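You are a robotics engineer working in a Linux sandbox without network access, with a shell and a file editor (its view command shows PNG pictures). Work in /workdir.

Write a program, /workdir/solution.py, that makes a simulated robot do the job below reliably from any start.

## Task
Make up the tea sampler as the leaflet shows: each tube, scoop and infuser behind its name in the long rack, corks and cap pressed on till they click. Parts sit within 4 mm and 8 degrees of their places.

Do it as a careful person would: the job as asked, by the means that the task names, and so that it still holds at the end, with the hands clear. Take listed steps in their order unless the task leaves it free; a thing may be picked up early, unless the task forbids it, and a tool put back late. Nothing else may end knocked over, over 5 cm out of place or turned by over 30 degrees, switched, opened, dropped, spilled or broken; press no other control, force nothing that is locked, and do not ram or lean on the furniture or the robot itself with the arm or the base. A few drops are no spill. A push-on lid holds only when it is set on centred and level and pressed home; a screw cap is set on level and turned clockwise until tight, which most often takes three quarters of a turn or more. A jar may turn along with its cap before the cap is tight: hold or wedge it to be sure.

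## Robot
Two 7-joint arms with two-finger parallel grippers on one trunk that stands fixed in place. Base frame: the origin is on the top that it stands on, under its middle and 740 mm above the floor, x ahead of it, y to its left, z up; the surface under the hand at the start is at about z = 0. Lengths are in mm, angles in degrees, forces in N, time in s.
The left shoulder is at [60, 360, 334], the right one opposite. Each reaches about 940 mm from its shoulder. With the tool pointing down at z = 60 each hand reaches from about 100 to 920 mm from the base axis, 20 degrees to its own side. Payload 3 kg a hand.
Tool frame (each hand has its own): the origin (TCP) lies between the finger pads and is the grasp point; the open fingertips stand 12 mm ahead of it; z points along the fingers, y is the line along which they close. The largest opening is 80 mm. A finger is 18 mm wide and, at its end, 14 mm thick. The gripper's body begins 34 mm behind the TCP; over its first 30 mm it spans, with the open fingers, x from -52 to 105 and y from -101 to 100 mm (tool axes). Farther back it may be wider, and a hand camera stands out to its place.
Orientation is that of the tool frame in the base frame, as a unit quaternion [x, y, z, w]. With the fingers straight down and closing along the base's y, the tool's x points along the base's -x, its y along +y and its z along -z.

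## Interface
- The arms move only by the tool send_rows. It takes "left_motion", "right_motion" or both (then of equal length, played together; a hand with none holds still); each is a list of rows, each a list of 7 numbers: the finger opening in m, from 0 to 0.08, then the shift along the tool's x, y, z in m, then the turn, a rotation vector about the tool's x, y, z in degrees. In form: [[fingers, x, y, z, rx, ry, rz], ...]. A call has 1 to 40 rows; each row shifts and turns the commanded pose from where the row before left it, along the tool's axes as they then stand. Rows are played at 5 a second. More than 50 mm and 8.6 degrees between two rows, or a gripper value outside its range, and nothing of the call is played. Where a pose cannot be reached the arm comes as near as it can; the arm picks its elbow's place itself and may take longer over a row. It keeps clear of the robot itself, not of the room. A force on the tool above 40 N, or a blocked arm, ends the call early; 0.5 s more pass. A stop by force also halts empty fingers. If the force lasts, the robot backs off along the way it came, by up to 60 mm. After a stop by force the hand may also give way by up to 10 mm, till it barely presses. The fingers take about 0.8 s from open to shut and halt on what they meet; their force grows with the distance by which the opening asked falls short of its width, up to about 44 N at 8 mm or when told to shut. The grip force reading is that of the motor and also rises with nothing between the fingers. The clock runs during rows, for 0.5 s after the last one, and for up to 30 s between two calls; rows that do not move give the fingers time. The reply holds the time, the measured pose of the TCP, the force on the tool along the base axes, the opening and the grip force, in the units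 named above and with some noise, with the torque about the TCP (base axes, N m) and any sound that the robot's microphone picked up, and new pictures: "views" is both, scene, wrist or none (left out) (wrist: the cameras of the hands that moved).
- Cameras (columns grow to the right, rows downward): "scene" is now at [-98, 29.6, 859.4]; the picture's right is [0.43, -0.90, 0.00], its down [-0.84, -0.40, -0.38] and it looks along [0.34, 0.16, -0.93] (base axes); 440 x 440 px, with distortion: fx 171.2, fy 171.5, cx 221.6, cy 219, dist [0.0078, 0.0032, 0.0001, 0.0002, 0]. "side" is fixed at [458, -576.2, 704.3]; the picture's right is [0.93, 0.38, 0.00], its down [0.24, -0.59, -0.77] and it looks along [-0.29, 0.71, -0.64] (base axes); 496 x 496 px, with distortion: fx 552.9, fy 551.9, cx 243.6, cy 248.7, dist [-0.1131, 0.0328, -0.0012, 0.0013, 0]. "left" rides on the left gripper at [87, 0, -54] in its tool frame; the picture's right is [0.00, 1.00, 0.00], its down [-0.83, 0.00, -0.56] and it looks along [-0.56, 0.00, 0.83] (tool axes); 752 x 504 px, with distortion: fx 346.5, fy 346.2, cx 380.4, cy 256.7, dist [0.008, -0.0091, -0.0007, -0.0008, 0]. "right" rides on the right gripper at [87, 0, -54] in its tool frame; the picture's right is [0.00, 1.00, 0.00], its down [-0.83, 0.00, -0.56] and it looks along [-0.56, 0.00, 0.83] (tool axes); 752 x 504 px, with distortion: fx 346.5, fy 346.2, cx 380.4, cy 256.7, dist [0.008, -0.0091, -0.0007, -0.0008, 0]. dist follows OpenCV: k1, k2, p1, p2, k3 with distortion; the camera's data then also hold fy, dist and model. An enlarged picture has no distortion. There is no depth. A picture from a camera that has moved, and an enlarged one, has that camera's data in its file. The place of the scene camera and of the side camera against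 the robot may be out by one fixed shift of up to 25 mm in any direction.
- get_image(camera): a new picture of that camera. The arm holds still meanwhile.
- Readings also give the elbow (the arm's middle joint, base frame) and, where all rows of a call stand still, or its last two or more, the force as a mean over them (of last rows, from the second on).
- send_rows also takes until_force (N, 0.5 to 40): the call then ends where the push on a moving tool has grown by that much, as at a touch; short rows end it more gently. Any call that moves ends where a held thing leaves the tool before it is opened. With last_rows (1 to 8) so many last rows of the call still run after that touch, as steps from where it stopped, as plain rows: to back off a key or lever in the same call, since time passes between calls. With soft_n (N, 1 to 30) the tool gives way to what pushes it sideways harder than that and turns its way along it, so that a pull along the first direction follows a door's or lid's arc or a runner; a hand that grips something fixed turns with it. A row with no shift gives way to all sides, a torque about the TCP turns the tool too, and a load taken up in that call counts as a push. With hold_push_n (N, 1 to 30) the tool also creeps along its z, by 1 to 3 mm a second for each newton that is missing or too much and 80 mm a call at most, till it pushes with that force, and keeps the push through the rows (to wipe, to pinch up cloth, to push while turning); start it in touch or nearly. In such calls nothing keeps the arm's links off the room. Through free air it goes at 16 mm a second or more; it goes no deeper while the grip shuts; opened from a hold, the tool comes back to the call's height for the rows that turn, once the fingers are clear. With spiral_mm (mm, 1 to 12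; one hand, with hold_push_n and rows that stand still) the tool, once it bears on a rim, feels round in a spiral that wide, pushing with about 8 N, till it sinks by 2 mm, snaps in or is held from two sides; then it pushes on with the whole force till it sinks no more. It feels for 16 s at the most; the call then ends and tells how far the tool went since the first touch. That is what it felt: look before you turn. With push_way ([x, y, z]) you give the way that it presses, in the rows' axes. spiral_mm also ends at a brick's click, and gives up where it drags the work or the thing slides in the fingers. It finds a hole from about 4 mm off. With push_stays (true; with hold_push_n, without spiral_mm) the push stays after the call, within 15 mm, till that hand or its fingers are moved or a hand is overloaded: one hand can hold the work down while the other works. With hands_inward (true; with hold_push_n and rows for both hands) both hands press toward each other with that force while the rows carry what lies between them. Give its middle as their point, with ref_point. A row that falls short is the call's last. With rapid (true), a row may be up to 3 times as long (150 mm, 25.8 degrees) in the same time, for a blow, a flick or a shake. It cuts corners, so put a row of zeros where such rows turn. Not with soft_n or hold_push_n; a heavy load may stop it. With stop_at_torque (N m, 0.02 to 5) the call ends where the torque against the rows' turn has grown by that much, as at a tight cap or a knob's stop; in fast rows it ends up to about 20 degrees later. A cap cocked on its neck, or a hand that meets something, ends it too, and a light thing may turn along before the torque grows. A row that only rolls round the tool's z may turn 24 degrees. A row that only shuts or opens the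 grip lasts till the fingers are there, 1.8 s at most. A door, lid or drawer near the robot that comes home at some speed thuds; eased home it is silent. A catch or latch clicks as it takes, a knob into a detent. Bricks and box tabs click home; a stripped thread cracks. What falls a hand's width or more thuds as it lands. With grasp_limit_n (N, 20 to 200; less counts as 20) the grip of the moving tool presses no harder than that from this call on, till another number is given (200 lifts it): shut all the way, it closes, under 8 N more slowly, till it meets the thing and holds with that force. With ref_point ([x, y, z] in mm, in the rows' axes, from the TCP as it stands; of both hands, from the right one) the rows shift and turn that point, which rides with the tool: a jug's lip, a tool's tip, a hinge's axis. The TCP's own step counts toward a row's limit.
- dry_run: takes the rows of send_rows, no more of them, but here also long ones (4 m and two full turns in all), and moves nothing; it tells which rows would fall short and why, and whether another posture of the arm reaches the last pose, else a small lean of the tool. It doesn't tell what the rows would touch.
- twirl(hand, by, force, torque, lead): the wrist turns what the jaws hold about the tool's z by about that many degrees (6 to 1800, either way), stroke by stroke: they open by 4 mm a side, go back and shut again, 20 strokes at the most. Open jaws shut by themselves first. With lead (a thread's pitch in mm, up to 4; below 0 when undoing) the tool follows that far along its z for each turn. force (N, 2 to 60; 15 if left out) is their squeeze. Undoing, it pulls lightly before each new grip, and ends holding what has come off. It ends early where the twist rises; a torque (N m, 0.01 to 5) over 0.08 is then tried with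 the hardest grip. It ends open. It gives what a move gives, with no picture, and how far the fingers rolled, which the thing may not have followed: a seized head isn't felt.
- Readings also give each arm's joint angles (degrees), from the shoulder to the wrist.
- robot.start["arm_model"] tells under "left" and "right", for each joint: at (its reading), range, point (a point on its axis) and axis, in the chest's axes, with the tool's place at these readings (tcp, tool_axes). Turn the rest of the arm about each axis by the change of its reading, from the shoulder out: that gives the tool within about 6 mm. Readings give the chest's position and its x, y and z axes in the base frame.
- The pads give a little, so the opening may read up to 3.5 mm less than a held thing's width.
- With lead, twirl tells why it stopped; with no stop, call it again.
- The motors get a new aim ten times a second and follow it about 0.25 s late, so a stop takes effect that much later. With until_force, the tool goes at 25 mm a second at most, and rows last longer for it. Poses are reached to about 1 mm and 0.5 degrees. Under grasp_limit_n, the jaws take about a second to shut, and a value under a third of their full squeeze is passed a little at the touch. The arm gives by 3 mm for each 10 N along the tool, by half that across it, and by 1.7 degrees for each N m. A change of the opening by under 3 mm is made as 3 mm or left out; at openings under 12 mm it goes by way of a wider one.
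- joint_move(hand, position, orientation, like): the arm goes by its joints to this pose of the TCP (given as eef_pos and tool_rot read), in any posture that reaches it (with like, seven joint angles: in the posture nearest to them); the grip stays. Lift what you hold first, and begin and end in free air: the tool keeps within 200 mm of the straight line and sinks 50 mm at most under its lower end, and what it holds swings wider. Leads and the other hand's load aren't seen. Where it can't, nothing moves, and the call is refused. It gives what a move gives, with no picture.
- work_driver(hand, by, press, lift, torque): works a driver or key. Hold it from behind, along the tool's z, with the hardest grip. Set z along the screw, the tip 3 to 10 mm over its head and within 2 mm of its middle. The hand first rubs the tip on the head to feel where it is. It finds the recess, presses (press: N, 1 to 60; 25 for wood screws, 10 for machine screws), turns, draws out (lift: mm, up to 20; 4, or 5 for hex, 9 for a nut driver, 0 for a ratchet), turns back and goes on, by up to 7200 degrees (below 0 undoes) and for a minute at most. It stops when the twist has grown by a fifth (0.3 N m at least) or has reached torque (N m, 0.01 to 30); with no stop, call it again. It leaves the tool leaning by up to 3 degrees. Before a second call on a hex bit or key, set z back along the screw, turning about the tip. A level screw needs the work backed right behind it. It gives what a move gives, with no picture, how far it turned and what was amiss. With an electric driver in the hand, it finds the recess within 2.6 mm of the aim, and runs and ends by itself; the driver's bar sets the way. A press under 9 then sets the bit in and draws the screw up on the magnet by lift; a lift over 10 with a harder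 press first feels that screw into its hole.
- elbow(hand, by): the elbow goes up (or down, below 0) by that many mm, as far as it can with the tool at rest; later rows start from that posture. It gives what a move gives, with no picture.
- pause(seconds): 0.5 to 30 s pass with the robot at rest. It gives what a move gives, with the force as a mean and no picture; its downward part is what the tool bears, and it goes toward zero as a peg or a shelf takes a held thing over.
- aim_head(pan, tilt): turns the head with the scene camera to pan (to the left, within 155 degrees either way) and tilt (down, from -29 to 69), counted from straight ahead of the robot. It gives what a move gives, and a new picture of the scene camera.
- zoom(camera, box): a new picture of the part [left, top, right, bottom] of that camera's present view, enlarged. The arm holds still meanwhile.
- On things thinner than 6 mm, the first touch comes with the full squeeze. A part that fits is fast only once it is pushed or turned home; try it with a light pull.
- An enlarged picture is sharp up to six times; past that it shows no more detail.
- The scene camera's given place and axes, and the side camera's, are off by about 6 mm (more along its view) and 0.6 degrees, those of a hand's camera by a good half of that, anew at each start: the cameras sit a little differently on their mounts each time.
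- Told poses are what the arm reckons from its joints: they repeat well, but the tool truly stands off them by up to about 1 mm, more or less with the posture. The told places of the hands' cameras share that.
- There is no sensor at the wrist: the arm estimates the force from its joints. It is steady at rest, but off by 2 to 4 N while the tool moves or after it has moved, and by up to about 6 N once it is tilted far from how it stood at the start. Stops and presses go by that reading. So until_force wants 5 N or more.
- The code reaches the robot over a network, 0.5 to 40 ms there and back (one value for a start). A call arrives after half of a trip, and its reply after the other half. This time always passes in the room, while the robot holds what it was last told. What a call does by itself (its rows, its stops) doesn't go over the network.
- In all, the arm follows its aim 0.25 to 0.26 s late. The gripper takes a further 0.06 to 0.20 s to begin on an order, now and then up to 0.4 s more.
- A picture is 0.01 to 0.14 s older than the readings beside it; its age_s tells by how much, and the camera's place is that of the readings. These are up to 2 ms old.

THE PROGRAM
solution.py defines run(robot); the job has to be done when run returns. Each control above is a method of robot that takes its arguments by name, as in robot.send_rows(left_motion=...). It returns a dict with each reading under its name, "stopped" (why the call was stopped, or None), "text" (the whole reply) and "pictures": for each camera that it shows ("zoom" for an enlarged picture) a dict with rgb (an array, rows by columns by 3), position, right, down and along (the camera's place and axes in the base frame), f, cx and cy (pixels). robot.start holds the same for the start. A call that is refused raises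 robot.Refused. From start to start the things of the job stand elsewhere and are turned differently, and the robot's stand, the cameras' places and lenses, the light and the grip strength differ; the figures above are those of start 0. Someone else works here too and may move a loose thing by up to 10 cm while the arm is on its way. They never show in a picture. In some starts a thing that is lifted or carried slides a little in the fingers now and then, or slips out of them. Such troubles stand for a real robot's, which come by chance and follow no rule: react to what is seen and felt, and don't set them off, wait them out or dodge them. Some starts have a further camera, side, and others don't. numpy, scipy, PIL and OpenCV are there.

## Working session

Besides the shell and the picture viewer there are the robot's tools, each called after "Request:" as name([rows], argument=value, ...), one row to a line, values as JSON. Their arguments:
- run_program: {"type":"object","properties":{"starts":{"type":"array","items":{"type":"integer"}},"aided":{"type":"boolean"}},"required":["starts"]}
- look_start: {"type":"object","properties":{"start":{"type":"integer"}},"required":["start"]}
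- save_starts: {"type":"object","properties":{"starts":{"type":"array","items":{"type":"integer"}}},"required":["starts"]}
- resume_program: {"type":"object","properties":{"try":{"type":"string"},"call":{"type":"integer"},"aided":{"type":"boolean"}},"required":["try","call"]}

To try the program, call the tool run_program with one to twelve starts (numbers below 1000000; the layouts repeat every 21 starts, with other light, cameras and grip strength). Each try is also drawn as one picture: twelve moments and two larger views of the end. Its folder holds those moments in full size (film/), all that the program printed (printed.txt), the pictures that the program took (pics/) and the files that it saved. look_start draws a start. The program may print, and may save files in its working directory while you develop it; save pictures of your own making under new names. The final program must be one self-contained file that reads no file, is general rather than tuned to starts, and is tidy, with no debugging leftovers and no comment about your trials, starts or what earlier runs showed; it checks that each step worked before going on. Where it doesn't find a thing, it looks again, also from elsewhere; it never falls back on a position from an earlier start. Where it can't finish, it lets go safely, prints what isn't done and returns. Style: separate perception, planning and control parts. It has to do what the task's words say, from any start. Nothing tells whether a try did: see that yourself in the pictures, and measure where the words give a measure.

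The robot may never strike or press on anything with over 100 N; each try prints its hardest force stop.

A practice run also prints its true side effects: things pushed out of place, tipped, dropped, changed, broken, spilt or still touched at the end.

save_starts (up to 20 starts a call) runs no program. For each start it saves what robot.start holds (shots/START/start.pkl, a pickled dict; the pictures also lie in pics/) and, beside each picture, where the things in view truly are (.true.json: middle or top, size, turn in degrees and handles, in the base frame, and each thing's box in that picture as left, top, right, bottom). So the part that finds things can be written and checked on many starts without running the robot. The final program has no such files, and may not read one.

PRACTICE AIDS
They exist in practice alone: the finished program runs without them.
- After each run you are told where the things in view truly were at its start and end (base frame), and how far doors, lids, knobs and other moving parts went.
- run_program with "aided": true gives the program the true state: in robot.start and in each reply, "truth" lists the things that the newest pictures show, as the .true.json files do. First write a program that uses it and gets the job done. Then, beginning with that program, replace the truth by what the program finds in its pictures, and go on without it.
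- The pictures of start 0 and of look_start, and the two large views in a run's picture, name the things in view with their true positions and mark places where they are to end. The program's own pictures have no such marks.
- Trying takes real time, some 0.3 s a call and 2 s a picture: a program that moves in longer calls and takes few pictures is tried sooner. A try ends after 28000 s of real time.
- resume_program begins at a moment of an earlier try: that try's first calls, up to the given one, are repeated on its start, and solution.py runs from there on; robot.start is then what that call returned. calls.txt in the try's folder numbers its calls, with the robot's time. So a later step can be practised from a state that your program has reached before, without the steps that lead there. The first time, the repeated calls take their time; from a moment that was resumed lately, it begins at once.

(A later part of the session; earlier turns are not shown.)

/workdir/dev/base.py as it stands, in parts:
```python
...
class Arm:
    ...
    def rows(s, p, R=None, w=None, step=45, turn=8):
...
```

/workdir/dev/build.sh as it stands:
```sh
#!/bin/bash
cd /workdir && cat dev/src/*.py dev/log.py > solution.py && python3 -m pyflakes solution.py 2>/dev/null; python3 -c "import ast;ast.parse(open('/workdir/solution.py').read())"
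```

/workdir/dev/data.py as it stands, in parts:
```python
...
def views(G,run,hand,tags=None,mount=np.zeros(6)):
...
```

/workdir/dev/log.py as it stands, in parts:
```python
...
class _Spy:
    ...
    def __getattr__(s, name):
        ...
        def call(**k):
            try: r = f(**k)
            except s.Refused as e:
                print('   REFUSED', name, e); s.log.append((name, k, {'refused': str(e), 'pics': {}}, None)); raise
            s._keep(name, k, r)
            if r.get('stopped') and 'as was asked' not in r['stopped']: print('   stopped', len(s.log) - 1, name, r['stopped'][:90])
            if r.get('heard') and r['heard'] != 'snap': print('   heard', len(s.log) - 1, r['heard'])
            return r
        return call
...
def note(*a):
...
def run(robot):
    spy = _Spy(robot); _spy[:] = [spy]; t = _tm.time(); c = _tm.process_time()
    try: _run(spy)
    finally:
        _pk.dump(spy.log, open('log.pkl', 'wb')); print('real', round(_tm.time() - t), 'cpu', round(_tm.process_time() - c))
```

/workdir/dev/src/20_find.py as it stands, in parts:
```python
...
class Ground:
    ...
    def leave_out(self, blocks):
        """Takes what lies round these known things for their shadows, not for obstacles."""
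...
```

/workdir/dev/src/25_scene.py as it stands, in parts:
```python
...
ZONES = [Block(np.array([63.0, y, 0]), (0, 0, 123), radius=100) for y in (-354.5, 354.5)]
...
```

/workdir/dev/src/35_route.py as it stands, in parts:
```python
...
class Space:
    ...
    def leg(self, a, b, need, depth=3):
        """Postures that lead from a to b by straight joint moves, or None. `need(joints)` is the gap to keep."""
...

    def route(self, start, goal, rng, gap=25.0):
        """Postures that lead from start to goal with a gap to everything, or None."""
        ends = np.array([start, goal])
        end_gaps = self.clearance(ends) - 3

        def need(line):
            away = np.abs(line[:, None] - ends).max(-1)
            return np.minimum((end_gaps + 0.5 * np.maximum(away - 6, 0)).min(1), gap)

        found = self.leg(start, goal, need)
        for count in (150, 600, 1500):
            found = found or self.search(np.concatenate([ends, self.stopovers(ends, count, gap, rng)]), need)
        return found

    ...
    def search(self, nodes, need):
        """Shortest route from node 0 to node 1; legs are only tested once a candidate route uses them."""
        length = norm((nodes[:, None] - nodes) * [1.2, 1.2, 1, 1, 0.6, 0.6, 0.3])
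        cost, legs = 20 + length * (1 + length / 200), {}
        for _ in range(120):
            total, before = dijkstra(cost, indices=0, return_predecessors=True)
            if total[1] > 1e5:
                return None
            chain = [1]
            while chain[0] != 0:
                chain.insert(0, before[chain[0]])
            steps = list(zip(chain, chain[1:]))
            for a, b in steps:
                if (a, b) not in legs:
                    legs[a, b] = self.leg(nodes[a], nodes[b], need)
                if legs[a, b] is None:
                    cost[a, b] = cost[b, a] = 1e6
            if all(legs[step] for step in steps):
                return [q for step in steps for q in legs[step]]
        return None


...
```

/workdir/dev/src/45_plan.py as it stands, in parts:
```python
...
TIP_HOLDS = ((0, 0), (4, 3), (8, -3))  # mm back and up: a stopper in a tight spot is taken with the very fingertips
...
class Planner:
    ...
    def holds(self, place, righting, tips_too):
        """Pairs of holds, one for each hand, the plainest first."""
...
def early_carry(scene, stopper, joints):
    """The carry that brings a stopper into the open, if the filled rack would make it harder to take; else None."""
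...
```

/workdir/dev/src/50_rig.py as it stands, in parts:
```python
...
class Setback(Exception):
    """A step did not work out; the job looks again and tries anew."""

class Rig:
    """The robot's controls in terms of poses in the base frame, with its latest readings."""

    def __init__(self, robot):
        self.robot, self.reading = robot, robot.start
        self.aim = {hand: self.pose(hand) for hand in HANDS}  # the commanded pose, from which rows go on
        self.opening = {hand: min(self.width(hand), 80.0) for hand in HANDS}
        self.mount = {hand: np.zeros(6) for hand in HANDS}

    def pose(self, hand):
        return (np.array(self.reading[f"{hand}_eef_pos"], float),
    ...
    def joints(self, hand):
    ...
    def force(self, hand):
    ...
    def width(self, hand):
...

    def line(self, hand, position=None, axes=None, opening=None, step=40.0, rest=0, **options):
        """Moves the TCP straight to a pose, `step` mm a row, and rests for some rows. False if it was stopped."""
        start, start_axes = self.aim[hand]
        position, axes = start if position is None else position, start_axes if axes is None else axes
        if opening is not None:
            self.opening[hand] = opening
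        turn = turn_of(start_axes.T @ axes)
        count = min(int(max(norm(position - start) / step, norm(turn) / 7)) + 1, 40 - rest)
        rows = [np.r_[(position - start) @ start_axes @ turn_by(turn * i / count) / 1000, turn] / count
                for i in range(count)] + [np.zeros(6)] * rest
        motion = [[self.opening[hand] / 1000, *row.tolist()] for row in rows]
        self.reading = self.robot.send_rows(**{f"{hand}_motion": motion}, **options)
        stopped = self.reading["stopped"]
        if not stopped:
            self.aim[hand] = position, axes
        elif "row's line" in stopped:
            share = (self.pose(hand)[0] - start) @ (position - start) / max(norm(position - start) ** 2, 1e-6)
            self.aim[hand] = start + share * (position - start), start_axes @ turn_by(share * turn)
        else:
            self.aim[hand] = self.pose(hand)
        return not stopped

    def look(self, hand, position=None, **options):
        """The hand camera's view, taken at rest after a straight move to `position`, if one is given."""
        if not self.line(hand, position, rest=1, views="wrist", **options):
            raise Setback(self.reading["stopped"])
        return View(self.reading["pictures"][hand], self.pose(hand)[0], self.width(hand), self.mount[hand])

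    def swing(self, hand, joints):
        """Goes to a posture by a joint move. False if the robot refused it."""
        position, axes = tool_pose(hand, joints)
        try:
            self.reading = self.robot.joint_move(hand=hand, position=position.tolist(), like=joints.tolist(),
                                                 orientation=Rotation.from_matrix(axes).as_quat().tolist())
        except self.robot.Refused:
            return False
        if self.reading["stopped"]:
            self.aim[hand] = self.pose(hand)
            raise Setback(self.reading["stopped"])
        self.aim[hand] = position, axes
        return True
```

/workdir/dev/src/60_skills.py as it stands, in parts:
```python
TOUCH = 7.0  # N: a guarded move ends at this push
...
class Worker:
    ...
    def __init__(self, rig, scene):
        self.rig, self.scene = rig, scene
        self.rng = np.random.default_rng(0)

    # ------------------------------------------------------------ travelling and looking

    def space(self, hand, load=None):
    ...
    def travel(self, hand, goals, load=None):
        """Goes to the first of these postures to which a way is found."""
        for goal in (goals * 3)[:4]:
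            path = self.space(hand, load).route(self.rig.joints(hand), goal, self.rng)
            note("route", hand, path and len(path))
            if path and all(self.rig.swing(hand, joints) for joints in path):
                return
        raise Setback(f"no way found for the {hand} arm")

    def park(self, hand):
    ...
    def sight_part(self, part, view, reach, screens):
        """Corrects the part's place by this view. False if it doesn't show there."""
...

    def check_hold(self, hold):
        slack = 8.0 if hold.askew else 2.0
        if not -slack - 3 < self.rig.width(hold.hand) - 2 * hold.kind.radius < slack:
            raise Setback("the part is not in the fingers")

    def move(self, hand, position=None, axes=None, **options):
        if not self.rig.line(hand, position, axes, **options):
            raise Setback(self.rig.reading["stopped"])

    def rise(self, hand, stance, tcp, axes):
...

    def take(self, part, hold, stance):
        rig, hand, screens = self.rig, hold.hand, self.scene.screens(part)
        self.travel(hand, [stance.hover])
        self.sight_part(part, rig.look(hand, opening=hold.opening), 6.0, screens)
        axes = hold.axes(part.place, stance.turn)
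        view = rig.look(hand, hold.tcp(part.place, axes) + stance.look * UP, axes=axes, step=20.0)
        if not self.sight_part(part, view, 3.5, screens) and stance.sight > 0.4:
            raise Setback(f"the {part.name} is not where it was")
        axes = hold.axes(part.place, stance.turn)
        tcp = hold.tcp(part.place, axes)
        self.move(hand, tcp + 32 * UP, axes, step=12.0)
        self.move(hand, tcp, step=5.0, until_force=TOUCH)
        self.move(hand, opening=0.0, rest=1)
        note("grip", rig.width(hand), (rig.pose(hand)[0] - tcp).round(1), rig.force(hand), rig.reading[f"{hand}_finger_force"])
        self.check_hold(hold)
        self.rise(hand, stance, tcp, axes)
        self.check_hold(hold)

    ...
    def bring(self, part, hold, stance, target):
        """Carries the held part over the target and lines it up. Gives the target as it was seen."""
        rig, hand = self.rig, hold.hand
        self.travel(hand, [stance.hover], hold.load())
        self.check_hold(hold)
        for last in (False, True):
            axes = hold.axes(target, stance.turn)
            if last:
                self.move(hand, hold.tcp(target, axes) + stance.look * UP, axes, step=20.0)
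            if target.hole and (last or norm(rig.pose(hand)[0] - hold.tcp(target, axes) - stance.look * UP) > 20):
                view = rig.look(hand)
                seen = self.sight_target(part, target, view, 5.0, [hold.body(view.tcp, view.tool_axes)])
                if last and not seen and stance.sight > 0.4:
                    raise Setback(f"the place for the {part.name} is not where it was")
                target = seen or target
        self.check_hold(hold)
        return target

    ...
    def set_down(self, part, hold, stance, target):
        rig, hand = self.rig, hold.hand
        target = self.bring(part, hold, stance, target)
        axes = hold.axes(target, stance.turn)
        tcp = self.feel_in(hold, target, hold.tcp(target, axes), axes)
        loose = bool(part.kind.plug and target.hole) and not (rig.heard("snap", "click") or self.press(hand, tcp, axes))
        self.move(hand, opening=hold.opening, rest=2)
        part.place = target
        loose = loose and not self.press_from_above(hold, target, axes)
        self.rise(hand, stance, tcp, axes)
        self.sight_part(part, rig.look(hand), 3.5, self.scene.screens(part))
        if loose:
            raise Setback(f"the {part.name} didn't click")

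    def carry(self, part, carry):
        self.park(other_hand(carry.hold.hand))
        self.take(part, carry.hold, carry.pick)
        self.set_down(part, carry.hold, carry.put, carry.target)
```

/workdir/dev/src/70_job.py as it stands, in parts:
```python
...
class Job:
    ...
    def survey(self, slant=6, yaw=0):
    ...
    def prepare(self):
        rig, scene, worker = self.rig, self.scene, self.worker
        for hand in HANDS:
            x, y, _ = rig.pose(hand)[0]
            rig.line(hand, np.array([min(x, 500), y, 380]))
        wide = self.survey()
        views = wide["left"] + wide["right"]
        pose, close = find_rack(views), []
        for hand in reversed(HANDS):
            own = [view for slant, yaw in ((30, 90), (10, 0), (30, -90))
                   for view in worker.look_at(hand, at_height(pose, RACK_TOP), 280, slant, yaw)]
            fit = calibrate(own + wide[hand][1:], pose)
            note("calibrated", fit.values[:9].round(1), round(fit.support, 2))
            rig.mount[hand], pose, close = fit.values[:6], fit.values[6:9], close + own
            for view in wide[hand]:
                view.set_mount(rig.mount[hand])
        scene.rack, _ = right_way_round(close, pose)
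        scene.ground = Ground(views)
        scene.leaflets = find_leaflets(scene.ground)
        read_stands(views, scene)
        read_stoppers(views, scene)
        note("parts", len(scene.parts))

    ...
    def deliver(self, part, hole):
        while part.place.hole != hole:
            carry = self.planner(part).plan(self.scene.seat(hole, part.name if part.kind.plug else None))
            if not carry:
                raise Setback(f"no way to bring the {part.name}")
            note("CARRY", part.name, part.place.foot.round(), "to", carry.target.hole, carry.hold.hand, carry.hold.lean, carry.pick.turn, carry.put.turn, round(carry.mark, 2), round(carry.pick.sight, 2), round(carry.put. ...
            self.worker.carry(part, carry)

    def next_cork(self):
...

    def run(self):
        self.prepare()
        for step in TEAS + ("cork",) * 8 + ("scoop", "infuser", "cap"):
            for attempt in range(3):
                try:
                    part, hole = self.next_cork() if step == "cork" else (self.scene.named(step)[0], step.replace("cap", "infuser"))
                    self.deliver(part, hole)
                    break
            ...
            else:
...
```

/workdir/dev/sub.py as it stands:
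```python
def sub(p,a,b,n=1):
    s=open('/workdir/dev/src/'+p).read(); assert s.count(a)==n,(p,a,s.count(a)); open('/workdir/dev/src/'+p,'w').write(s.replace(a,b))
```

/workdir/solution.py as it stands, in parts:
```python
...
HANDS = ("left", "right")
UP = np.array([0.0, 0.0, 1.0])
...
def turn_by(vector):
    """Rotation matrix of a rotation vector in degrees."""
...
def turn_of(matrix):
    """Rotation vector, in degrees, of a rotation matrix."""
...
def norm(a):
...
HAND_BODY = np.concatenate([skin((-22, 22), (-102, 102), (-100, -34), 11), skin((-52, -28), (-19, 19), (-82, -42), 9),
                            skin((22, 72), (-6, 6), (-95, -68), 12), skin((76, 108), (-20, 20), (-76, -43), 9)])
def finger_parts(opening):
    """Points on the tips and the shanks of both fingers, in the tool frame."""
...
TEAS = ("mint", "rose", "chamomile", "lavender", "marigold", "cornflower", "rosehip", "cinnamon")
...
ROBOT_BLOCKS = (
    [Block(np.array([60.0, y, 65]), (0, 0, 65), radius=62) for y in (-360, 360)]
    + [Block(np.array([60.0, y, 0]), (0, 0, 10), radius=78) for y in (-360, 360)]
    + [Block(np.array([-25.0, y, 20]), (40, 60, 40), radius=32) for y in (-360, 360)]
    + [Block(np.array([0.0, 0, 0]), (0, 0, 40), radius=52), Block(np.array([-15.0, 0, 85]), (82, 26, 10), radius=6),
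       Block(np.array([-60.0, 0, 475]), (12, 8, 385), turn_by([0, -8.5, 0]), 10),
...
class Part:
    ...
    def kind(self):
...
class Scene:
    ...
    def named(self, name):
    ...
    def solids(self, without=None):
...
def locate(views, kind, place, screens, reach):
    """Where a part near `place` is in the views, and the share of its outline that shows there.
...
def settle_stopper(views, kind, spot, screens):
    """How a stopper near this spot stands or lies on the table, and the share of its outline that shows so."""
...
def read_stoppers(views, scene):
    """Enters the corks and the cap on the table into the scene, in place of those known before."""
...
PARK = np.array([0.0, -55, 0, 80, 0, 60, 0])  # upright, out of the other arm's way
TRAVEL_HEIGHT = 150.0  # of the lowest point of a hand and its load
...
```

```bash
cd /workdir && cat > /tmp/e.py <<'E'
import sys; sys.path.insert(0,'/workdir/dev')
from sub import sub
s=open('/workdir/dev/src/50_rig.py').read()
a=s.index('    def line('); b=s.index('    def look(')
s=s[:a]+'''    def rows(self, hand, position, axes, step, most=40):
        """The rows of a straight move from the commanded pose."""
        start, start_axes = self.aim[hand]
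        turn = turn_of(start_axes.T @ axes)
        count = min(int(max(norm(position - start) / step, norm(turn) / 7)) + 1, most)
        shifts = [(position - start) @ start_axes @ turn_by(turn * i / count) / 1000 for i in range(count)]
        return [[self.opening[hand] / 1000, *(np.r_[shift, turn] / count).tolist()] for shift in shifts]

    def reaches(self, hand, position, axes):
        """Whether the robot would make this straight move in full."""
        return "fall short" not in self.robot.dry_run(**{f"{hand}_motion": self.rows(hand, position, axes, 10.0)})["text"]

    def line(self, hand, position=None, axes=None, opening=None, step=40.0, rest=0, **options):
        """Moves the TCP straight to a pose, `step` mm a row, and rests for some rows. False if it didn't get there."""
        start, start_axes = self.aim[hand]
        position, axes = start if position is None else position, start_axes if axes is None else axes
        if opening is not None:
            self.opening[hand] = opening
        motion = self.rows(hand, position, axes, step, 40 - rest) + [[self.opening[hand] / 1000] + [0.0] * 6] * rest
        self.reading = self.robot.send_rows(**{f"{hand}_motion": motion}, **options)
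        self.fault = self.reading["stopped"] or ("out of reach" if "out of reach" in self.reading["text"] else None)
        if not self.fault:
            self.aim[hand] = position, axes
        elif "row's line" in self.fault:
            share = (self.pose(hand)[0] - start) @ (position - start) / max(norm(position - start) ** 2, 1e-6)
            self.aim[hand] = start + share * (position - start), start_axes @ turn_by(share * turn_of(start_axes.T @ axes))
        else:
            self.aim[hand] = self.pose(hand)
        return not self.fault

'''+s[b:]
s=s.replace('''            raise Setback(self.reading["stopped"])
        return View''','''            raise Setback(self.fault)
        return View''')
s=s.replace('''        self.mount = {hand: np.zeros(6) for hand in HANDS}
''','''        self.mount = {hand: np.zeros(6) for hand in HANDS}
        self.fault = None  # why the last rows did not get to their end
''')
s=s.replace('False if the robot refused it."""','False if the robot refused it or chose another posture."""')
s=s.replace('''        self.aim[hand] = position, axes
        return True
''','''        self.aim[hand] = position, axes
        return np.abs(self.joints(hand) - joints).max() < 20
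''')
s=s.replace('''class Rig:''','''class Rethink(Setback):
    """A plan turned out not to fit, with nothing disturbed; the job plans anew."""


class Rig:''')
open('/workdir/dev/src/50_rig.py','w').write(s)

sub('35_route.py','''    def route(self, start, goal, rng, gap=25.0):
        """Postures that lead from start to goal with a gap to everything, or None."""''','''    def route(self, start, goal, rng, detour=False, gap=25.0):
        """Postures that lead from start to goal with a gap to everything, or None. A `detour` is not the direct way."""''')
sub('35_route.py','found = self.leg(start, goal, need)\n','found = None if detour else self.leg(start, goal, need)\n')
sub('35_route.py','''        cost, legs = 20 + length * (1 + length / 200), {}
''','''        cost, legs = 20 + length * (1 + length / 200), {(0, 1): None}
''')
sub('60_skills.py','''        for goal in (goals * 3)[:4]:
            path = self.space(hand, load).route(self.rig.joints(hand), goal, self.rng)
''','''        for attempt, goal in enumerate((goals * 5)[:5]):
            path = self.space(hand, load).route(self.rig.joints(hand), goal, self.rng, attempt >= 2, 25.0 - 3 * attempt)
''')
sub('60_skills.py','''            raise Setback(self.rig.reading["stopped"])
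''','''            raise Setback(self.rig.fault)

    def check_reach(self, hand, tcp, axes):
        if not self.rig.reaches(hand, tcp, axes):
            self.scene.barred.append((hand, tcp, axes))
            raise Rethink("out of reach")
''')
sub('60_skills.py','''        self.sight_part(part, rig.look(hand, opening=hold.opening), 6.0, screens)
        axes = hold.axes(part.place, stance.turn)
        view = rig.look(hand, hold.tcp(part.place, axes) + stance.look * UP, axes=axes, step=20.0)
        if not self.sight_part(part, view, 3.5, screens) and stance.sight > 0.4:
            raise Setback(f"the {part.name} is not where it was")
        axes = hold.axes(part.place, stance.turn)
        tcp = hold.tcp(part.place, axes)
        self.move(hand, tcp + 32 * UP, axes, step=12.0)
        self.move(hand, tcp, step=5.0, until_force=TOUCH)
        self.move(hand, opening=0.0, rest=1)
        note("grip", rig.width(hand), (rig.pose(hand)[0] - tcp).round(1), rig.force(hand), rig.reading[f"{hand}_finger_force"])
        self.check_hold(hold)
        self.rise''','''        views = [rig.look(hand, opening=hold.opening)]
        self.sight_part(part, views[0], 6.0, screens)
        axes = hold.axes(part.place, stance.turn)
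        near = hold.tcp(part.place, axes) + stance.look * UP
        self.check_reach(hand, near, axes)
        views.append(rig.look(hand, near, axes=axes, step=20.0))
        seen = self.sight_part(part, views[1], 3.5, screens)
        if part.kind.plug and stance.sight > 0.4:
            self.check_lie(part, views, screens)
        if not seen and stance.sight > 0.4:
            raise Setback(f"the {part.name} is not where it was")
        axes = hold.axes(part.place, stance.turn)
        tcp = hold.tcp(part.place, axes)
        self.move(hand, tcp + 32 * UP, axes, step=12.0)
        self.check_reach(hand, tcp, axes)
        self.move(hand, tcp, step=5.0, until_force=TOUCH)
        self.move(hand, opening=0.0, rest=1)
        note("grip", rig.width(hand), (rig.pose(hand)[0] - tcp).round(1), rig.force(hand), rig.reading[f"{hand}_finger_force"])
        self.check_hold(hold)
        self.held = part, hold, stance
        self.rise''')
sub('60_skills.py','''    def take(self''','''    def check_lie(self, stopper, views, screens):
        """Takes note if a stopper stands or lies otherwise than was thought."""
        before = locate(views, stopper.kind, stopper.place, screens, 2.0)[1]
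        if before < 0.7:
            place, support = settle_stopper(views, stopper.kind, stopper.middle, screens)
            note("lie", round(before, 2), round(support, 2), place)
            if support > max(before + 0.1, 0.55):
                stopper.place = place
                raise Rethink(f"the {stopper.name} lies otherwise")

    def take(self''')
sub('60_skills.py','''        self.rng = np.random.default_rng(0)
''','''        self.rng = np.random.default_rng(0)
        self.held = None  # the part in a hand, how it is held, and the stance in which it was taken
''')
sub('60_skills.py','''            if last:
                self.move(hand, hold.tcp''','''            if last:
                self.check_reach(hand, hold.tcp(target, axes), axes)
                self.move(hand, hold.tcp''')
sub('60_skills.py','''        part.place = target
''','''        part.place, self.held = target, None
''')
sub('60_skills.py','''    def carry(self, part, carry):''','''    def withdraw(self, hand):
        """Lifts a hand straight up till it is over all that stands on the table."""
        tcp, axes = self.rig.aim[hand]
        lowest = tcp[2] + (np.r_[HAND_BODY, np.concatenate(finger_parts(80))] @ axes[2]).min()
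        if self.held and self.held[1].hand == hand:
            lowest = min(lowest, tcp[2] - self.held[1].grip)
        if lowest < TRAVEL_HEIGHT - 5:
            self.rig.line(hand, tcp + (TRAVEL_HEIGHT - lowest) * UP, step=15.0)

    def clear_hands(self):
        """After a setback: what a hand still holds goes back to where it came from, and the hands go up."""
        rig = self.rig
        if self.held:
            part, hold, stance = self.held
            if self.holds(hold):
                self.withdraw(hold.hand)
                return self.set_down(part, hold, stance, part.place)
            self.held = None
        for hand in HANDS:
            if rig.opening[hand] == 0:
                rig.line(hand, opening=rig.width(hand) + 11, rest=3)
            self.withdraw(hand)

    def carry(self, part, carry):''')
sub('60_skills.py','''    def check_hold(self, hold):
        slack = 8.0 if hold.askew else 2.0
        if not -slack - 3 < self.rig.width(hold.hand) - 2 * hold.kind.radius < slack:
''','''    def holds(self, hold):
        slack = 8.0 if hold.askew else 2.0
        return -slack - 3 < self.rig.width(hold.hand) - 2 * hold.kind.radius < slack

    def check_hold(self, hold):
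        if not self.holds(hold):
''')
s=open('/workdir/dev/src/70_job.py').read()
s=s.replace('''        note("parts"''','''        scene.ground.leave_out(scene.solids()[2:] + ROBOT_BLOCKS)
        note("parts"''')
s=s.replace('note("calibrated", fit.values[:9].round(1), round(fit.support, 2))','note("calibrated", fit.values[:9].round(2).tolist(), round(fit.support, 2))')
a=s.index('    def run(self):')
s=s[:a]+'''    def make_room(self, stopper):
        carry = early_carry(self.scene, stopper, {hand: self.rig.joints(hand) for hand in HANDS})
        if carry:
            note("EARLY", stopper.name, stopper.place.foot.round(), carry.hold.key, carry.pick.turn, round(carry.mark, 2), round(carry.pick.sight, 2))
            self.worker.carry(stopper, carry)

    def step(self, step):
        if step == "room":
            for stopper in [part for part in self.scene.parts if part.kind.plug]:
                self.make_room(stopper)
        else:
            self.deliver(*(self.next_cork() if step == "cork" else (self.scene.named(step)[0], step.replace("cap", "infuser"))))

    def run(self):
        self.prepare()
        for step in ("room",) + TEAS + ("cork",) * 8 + ("scoop", "infuser", "cap"):
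            tries = 0
            while tries < 3:
                try:
                    self.step(step)
                    break
                except Setback as setback:
                    print("SETBACK", step, round(self.rig.reading["time_s"]), str(setback)[:50])
                    note("SETBACK", step, setback)
                    tries += 0.3 if isinstance(setback, Rethink) else 1
                    try:
                        self.worker.clear_hands()
                        if not isinstance(setback, Rethink):
                            read_stoppers(sum(self.survey().values(), []), self.scene)
                    except Setback as setback:
                        print("GAVE UP", setback)
                        return
            else:
                print("FAILED", step)
                return
        for hand in HANDS:
            self.worker.park(hand)
        print("done")


def run(robot):
    Job(robot).run()
'''
s=s.replace('carry.hold.hand, carry.hold.lean, carry.pick.turn','carry.hold.key, carry.pick.turn')
open('/workdir/dev/src/70_job.py','w').write(s)
E
python3 /tmp/e.py && python3 - <<'E'
s=open('/workdir/dev/log.py').read()
s=s.replace("""            if r.get('stopped') and 'as was asked' not in r['stopped']: print('   stopped', len(s.log) - 1, name, r['stopped'][:90])
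            if r.get('heard') and r['heard'] != 'snap': print('   heard', len(s.log) - 1, r['heard'])
""","""            if r.get('stopped') and 'as was asked' not in r['stopped']: note('STOPPED', name, r['stopped'][:120])
            if r.get('heard') and r['heard'] != 'snap': note('HEARD', r['heard'])
            if 'out of reach' in r['text'] or 'fall short' in r['text']: note('SHORT', [l[:200] for l in r['text'].split('\\n') if 'short' in l])
            if name == 'joint_move' and np.abs(np.array(r[k['hand'] + '_joint angles']) - k['like']).max() > 15: note('POSTURE', np.round(k['like']), np.round(r[k['hand'] + '_joint angles']))
""").replace("print('   REFUSED', name, e);","note('REFUSED', name, e);")
s=s.replace("print('real', round(_tm.time() - t), 'cpu', round(_tm.process_time() - c))","note('real', round(_tm.time() - t), 'cpu', round(_tm.process_time() - c))")
s=s.replace("    spy = _Spy(robot);","    np.set_printoptions(suppress=True, linewidth=200); spy = _Spy(robot);")
open('/workdir/dev/log.py','w').write(s)
E
dev/build.sh; python3 -m pyflakes solution.py 2>/dev/null | head; python3 -c "import ast;ast.parse(open('solution.py').read())"
```

```text
(no output)
```

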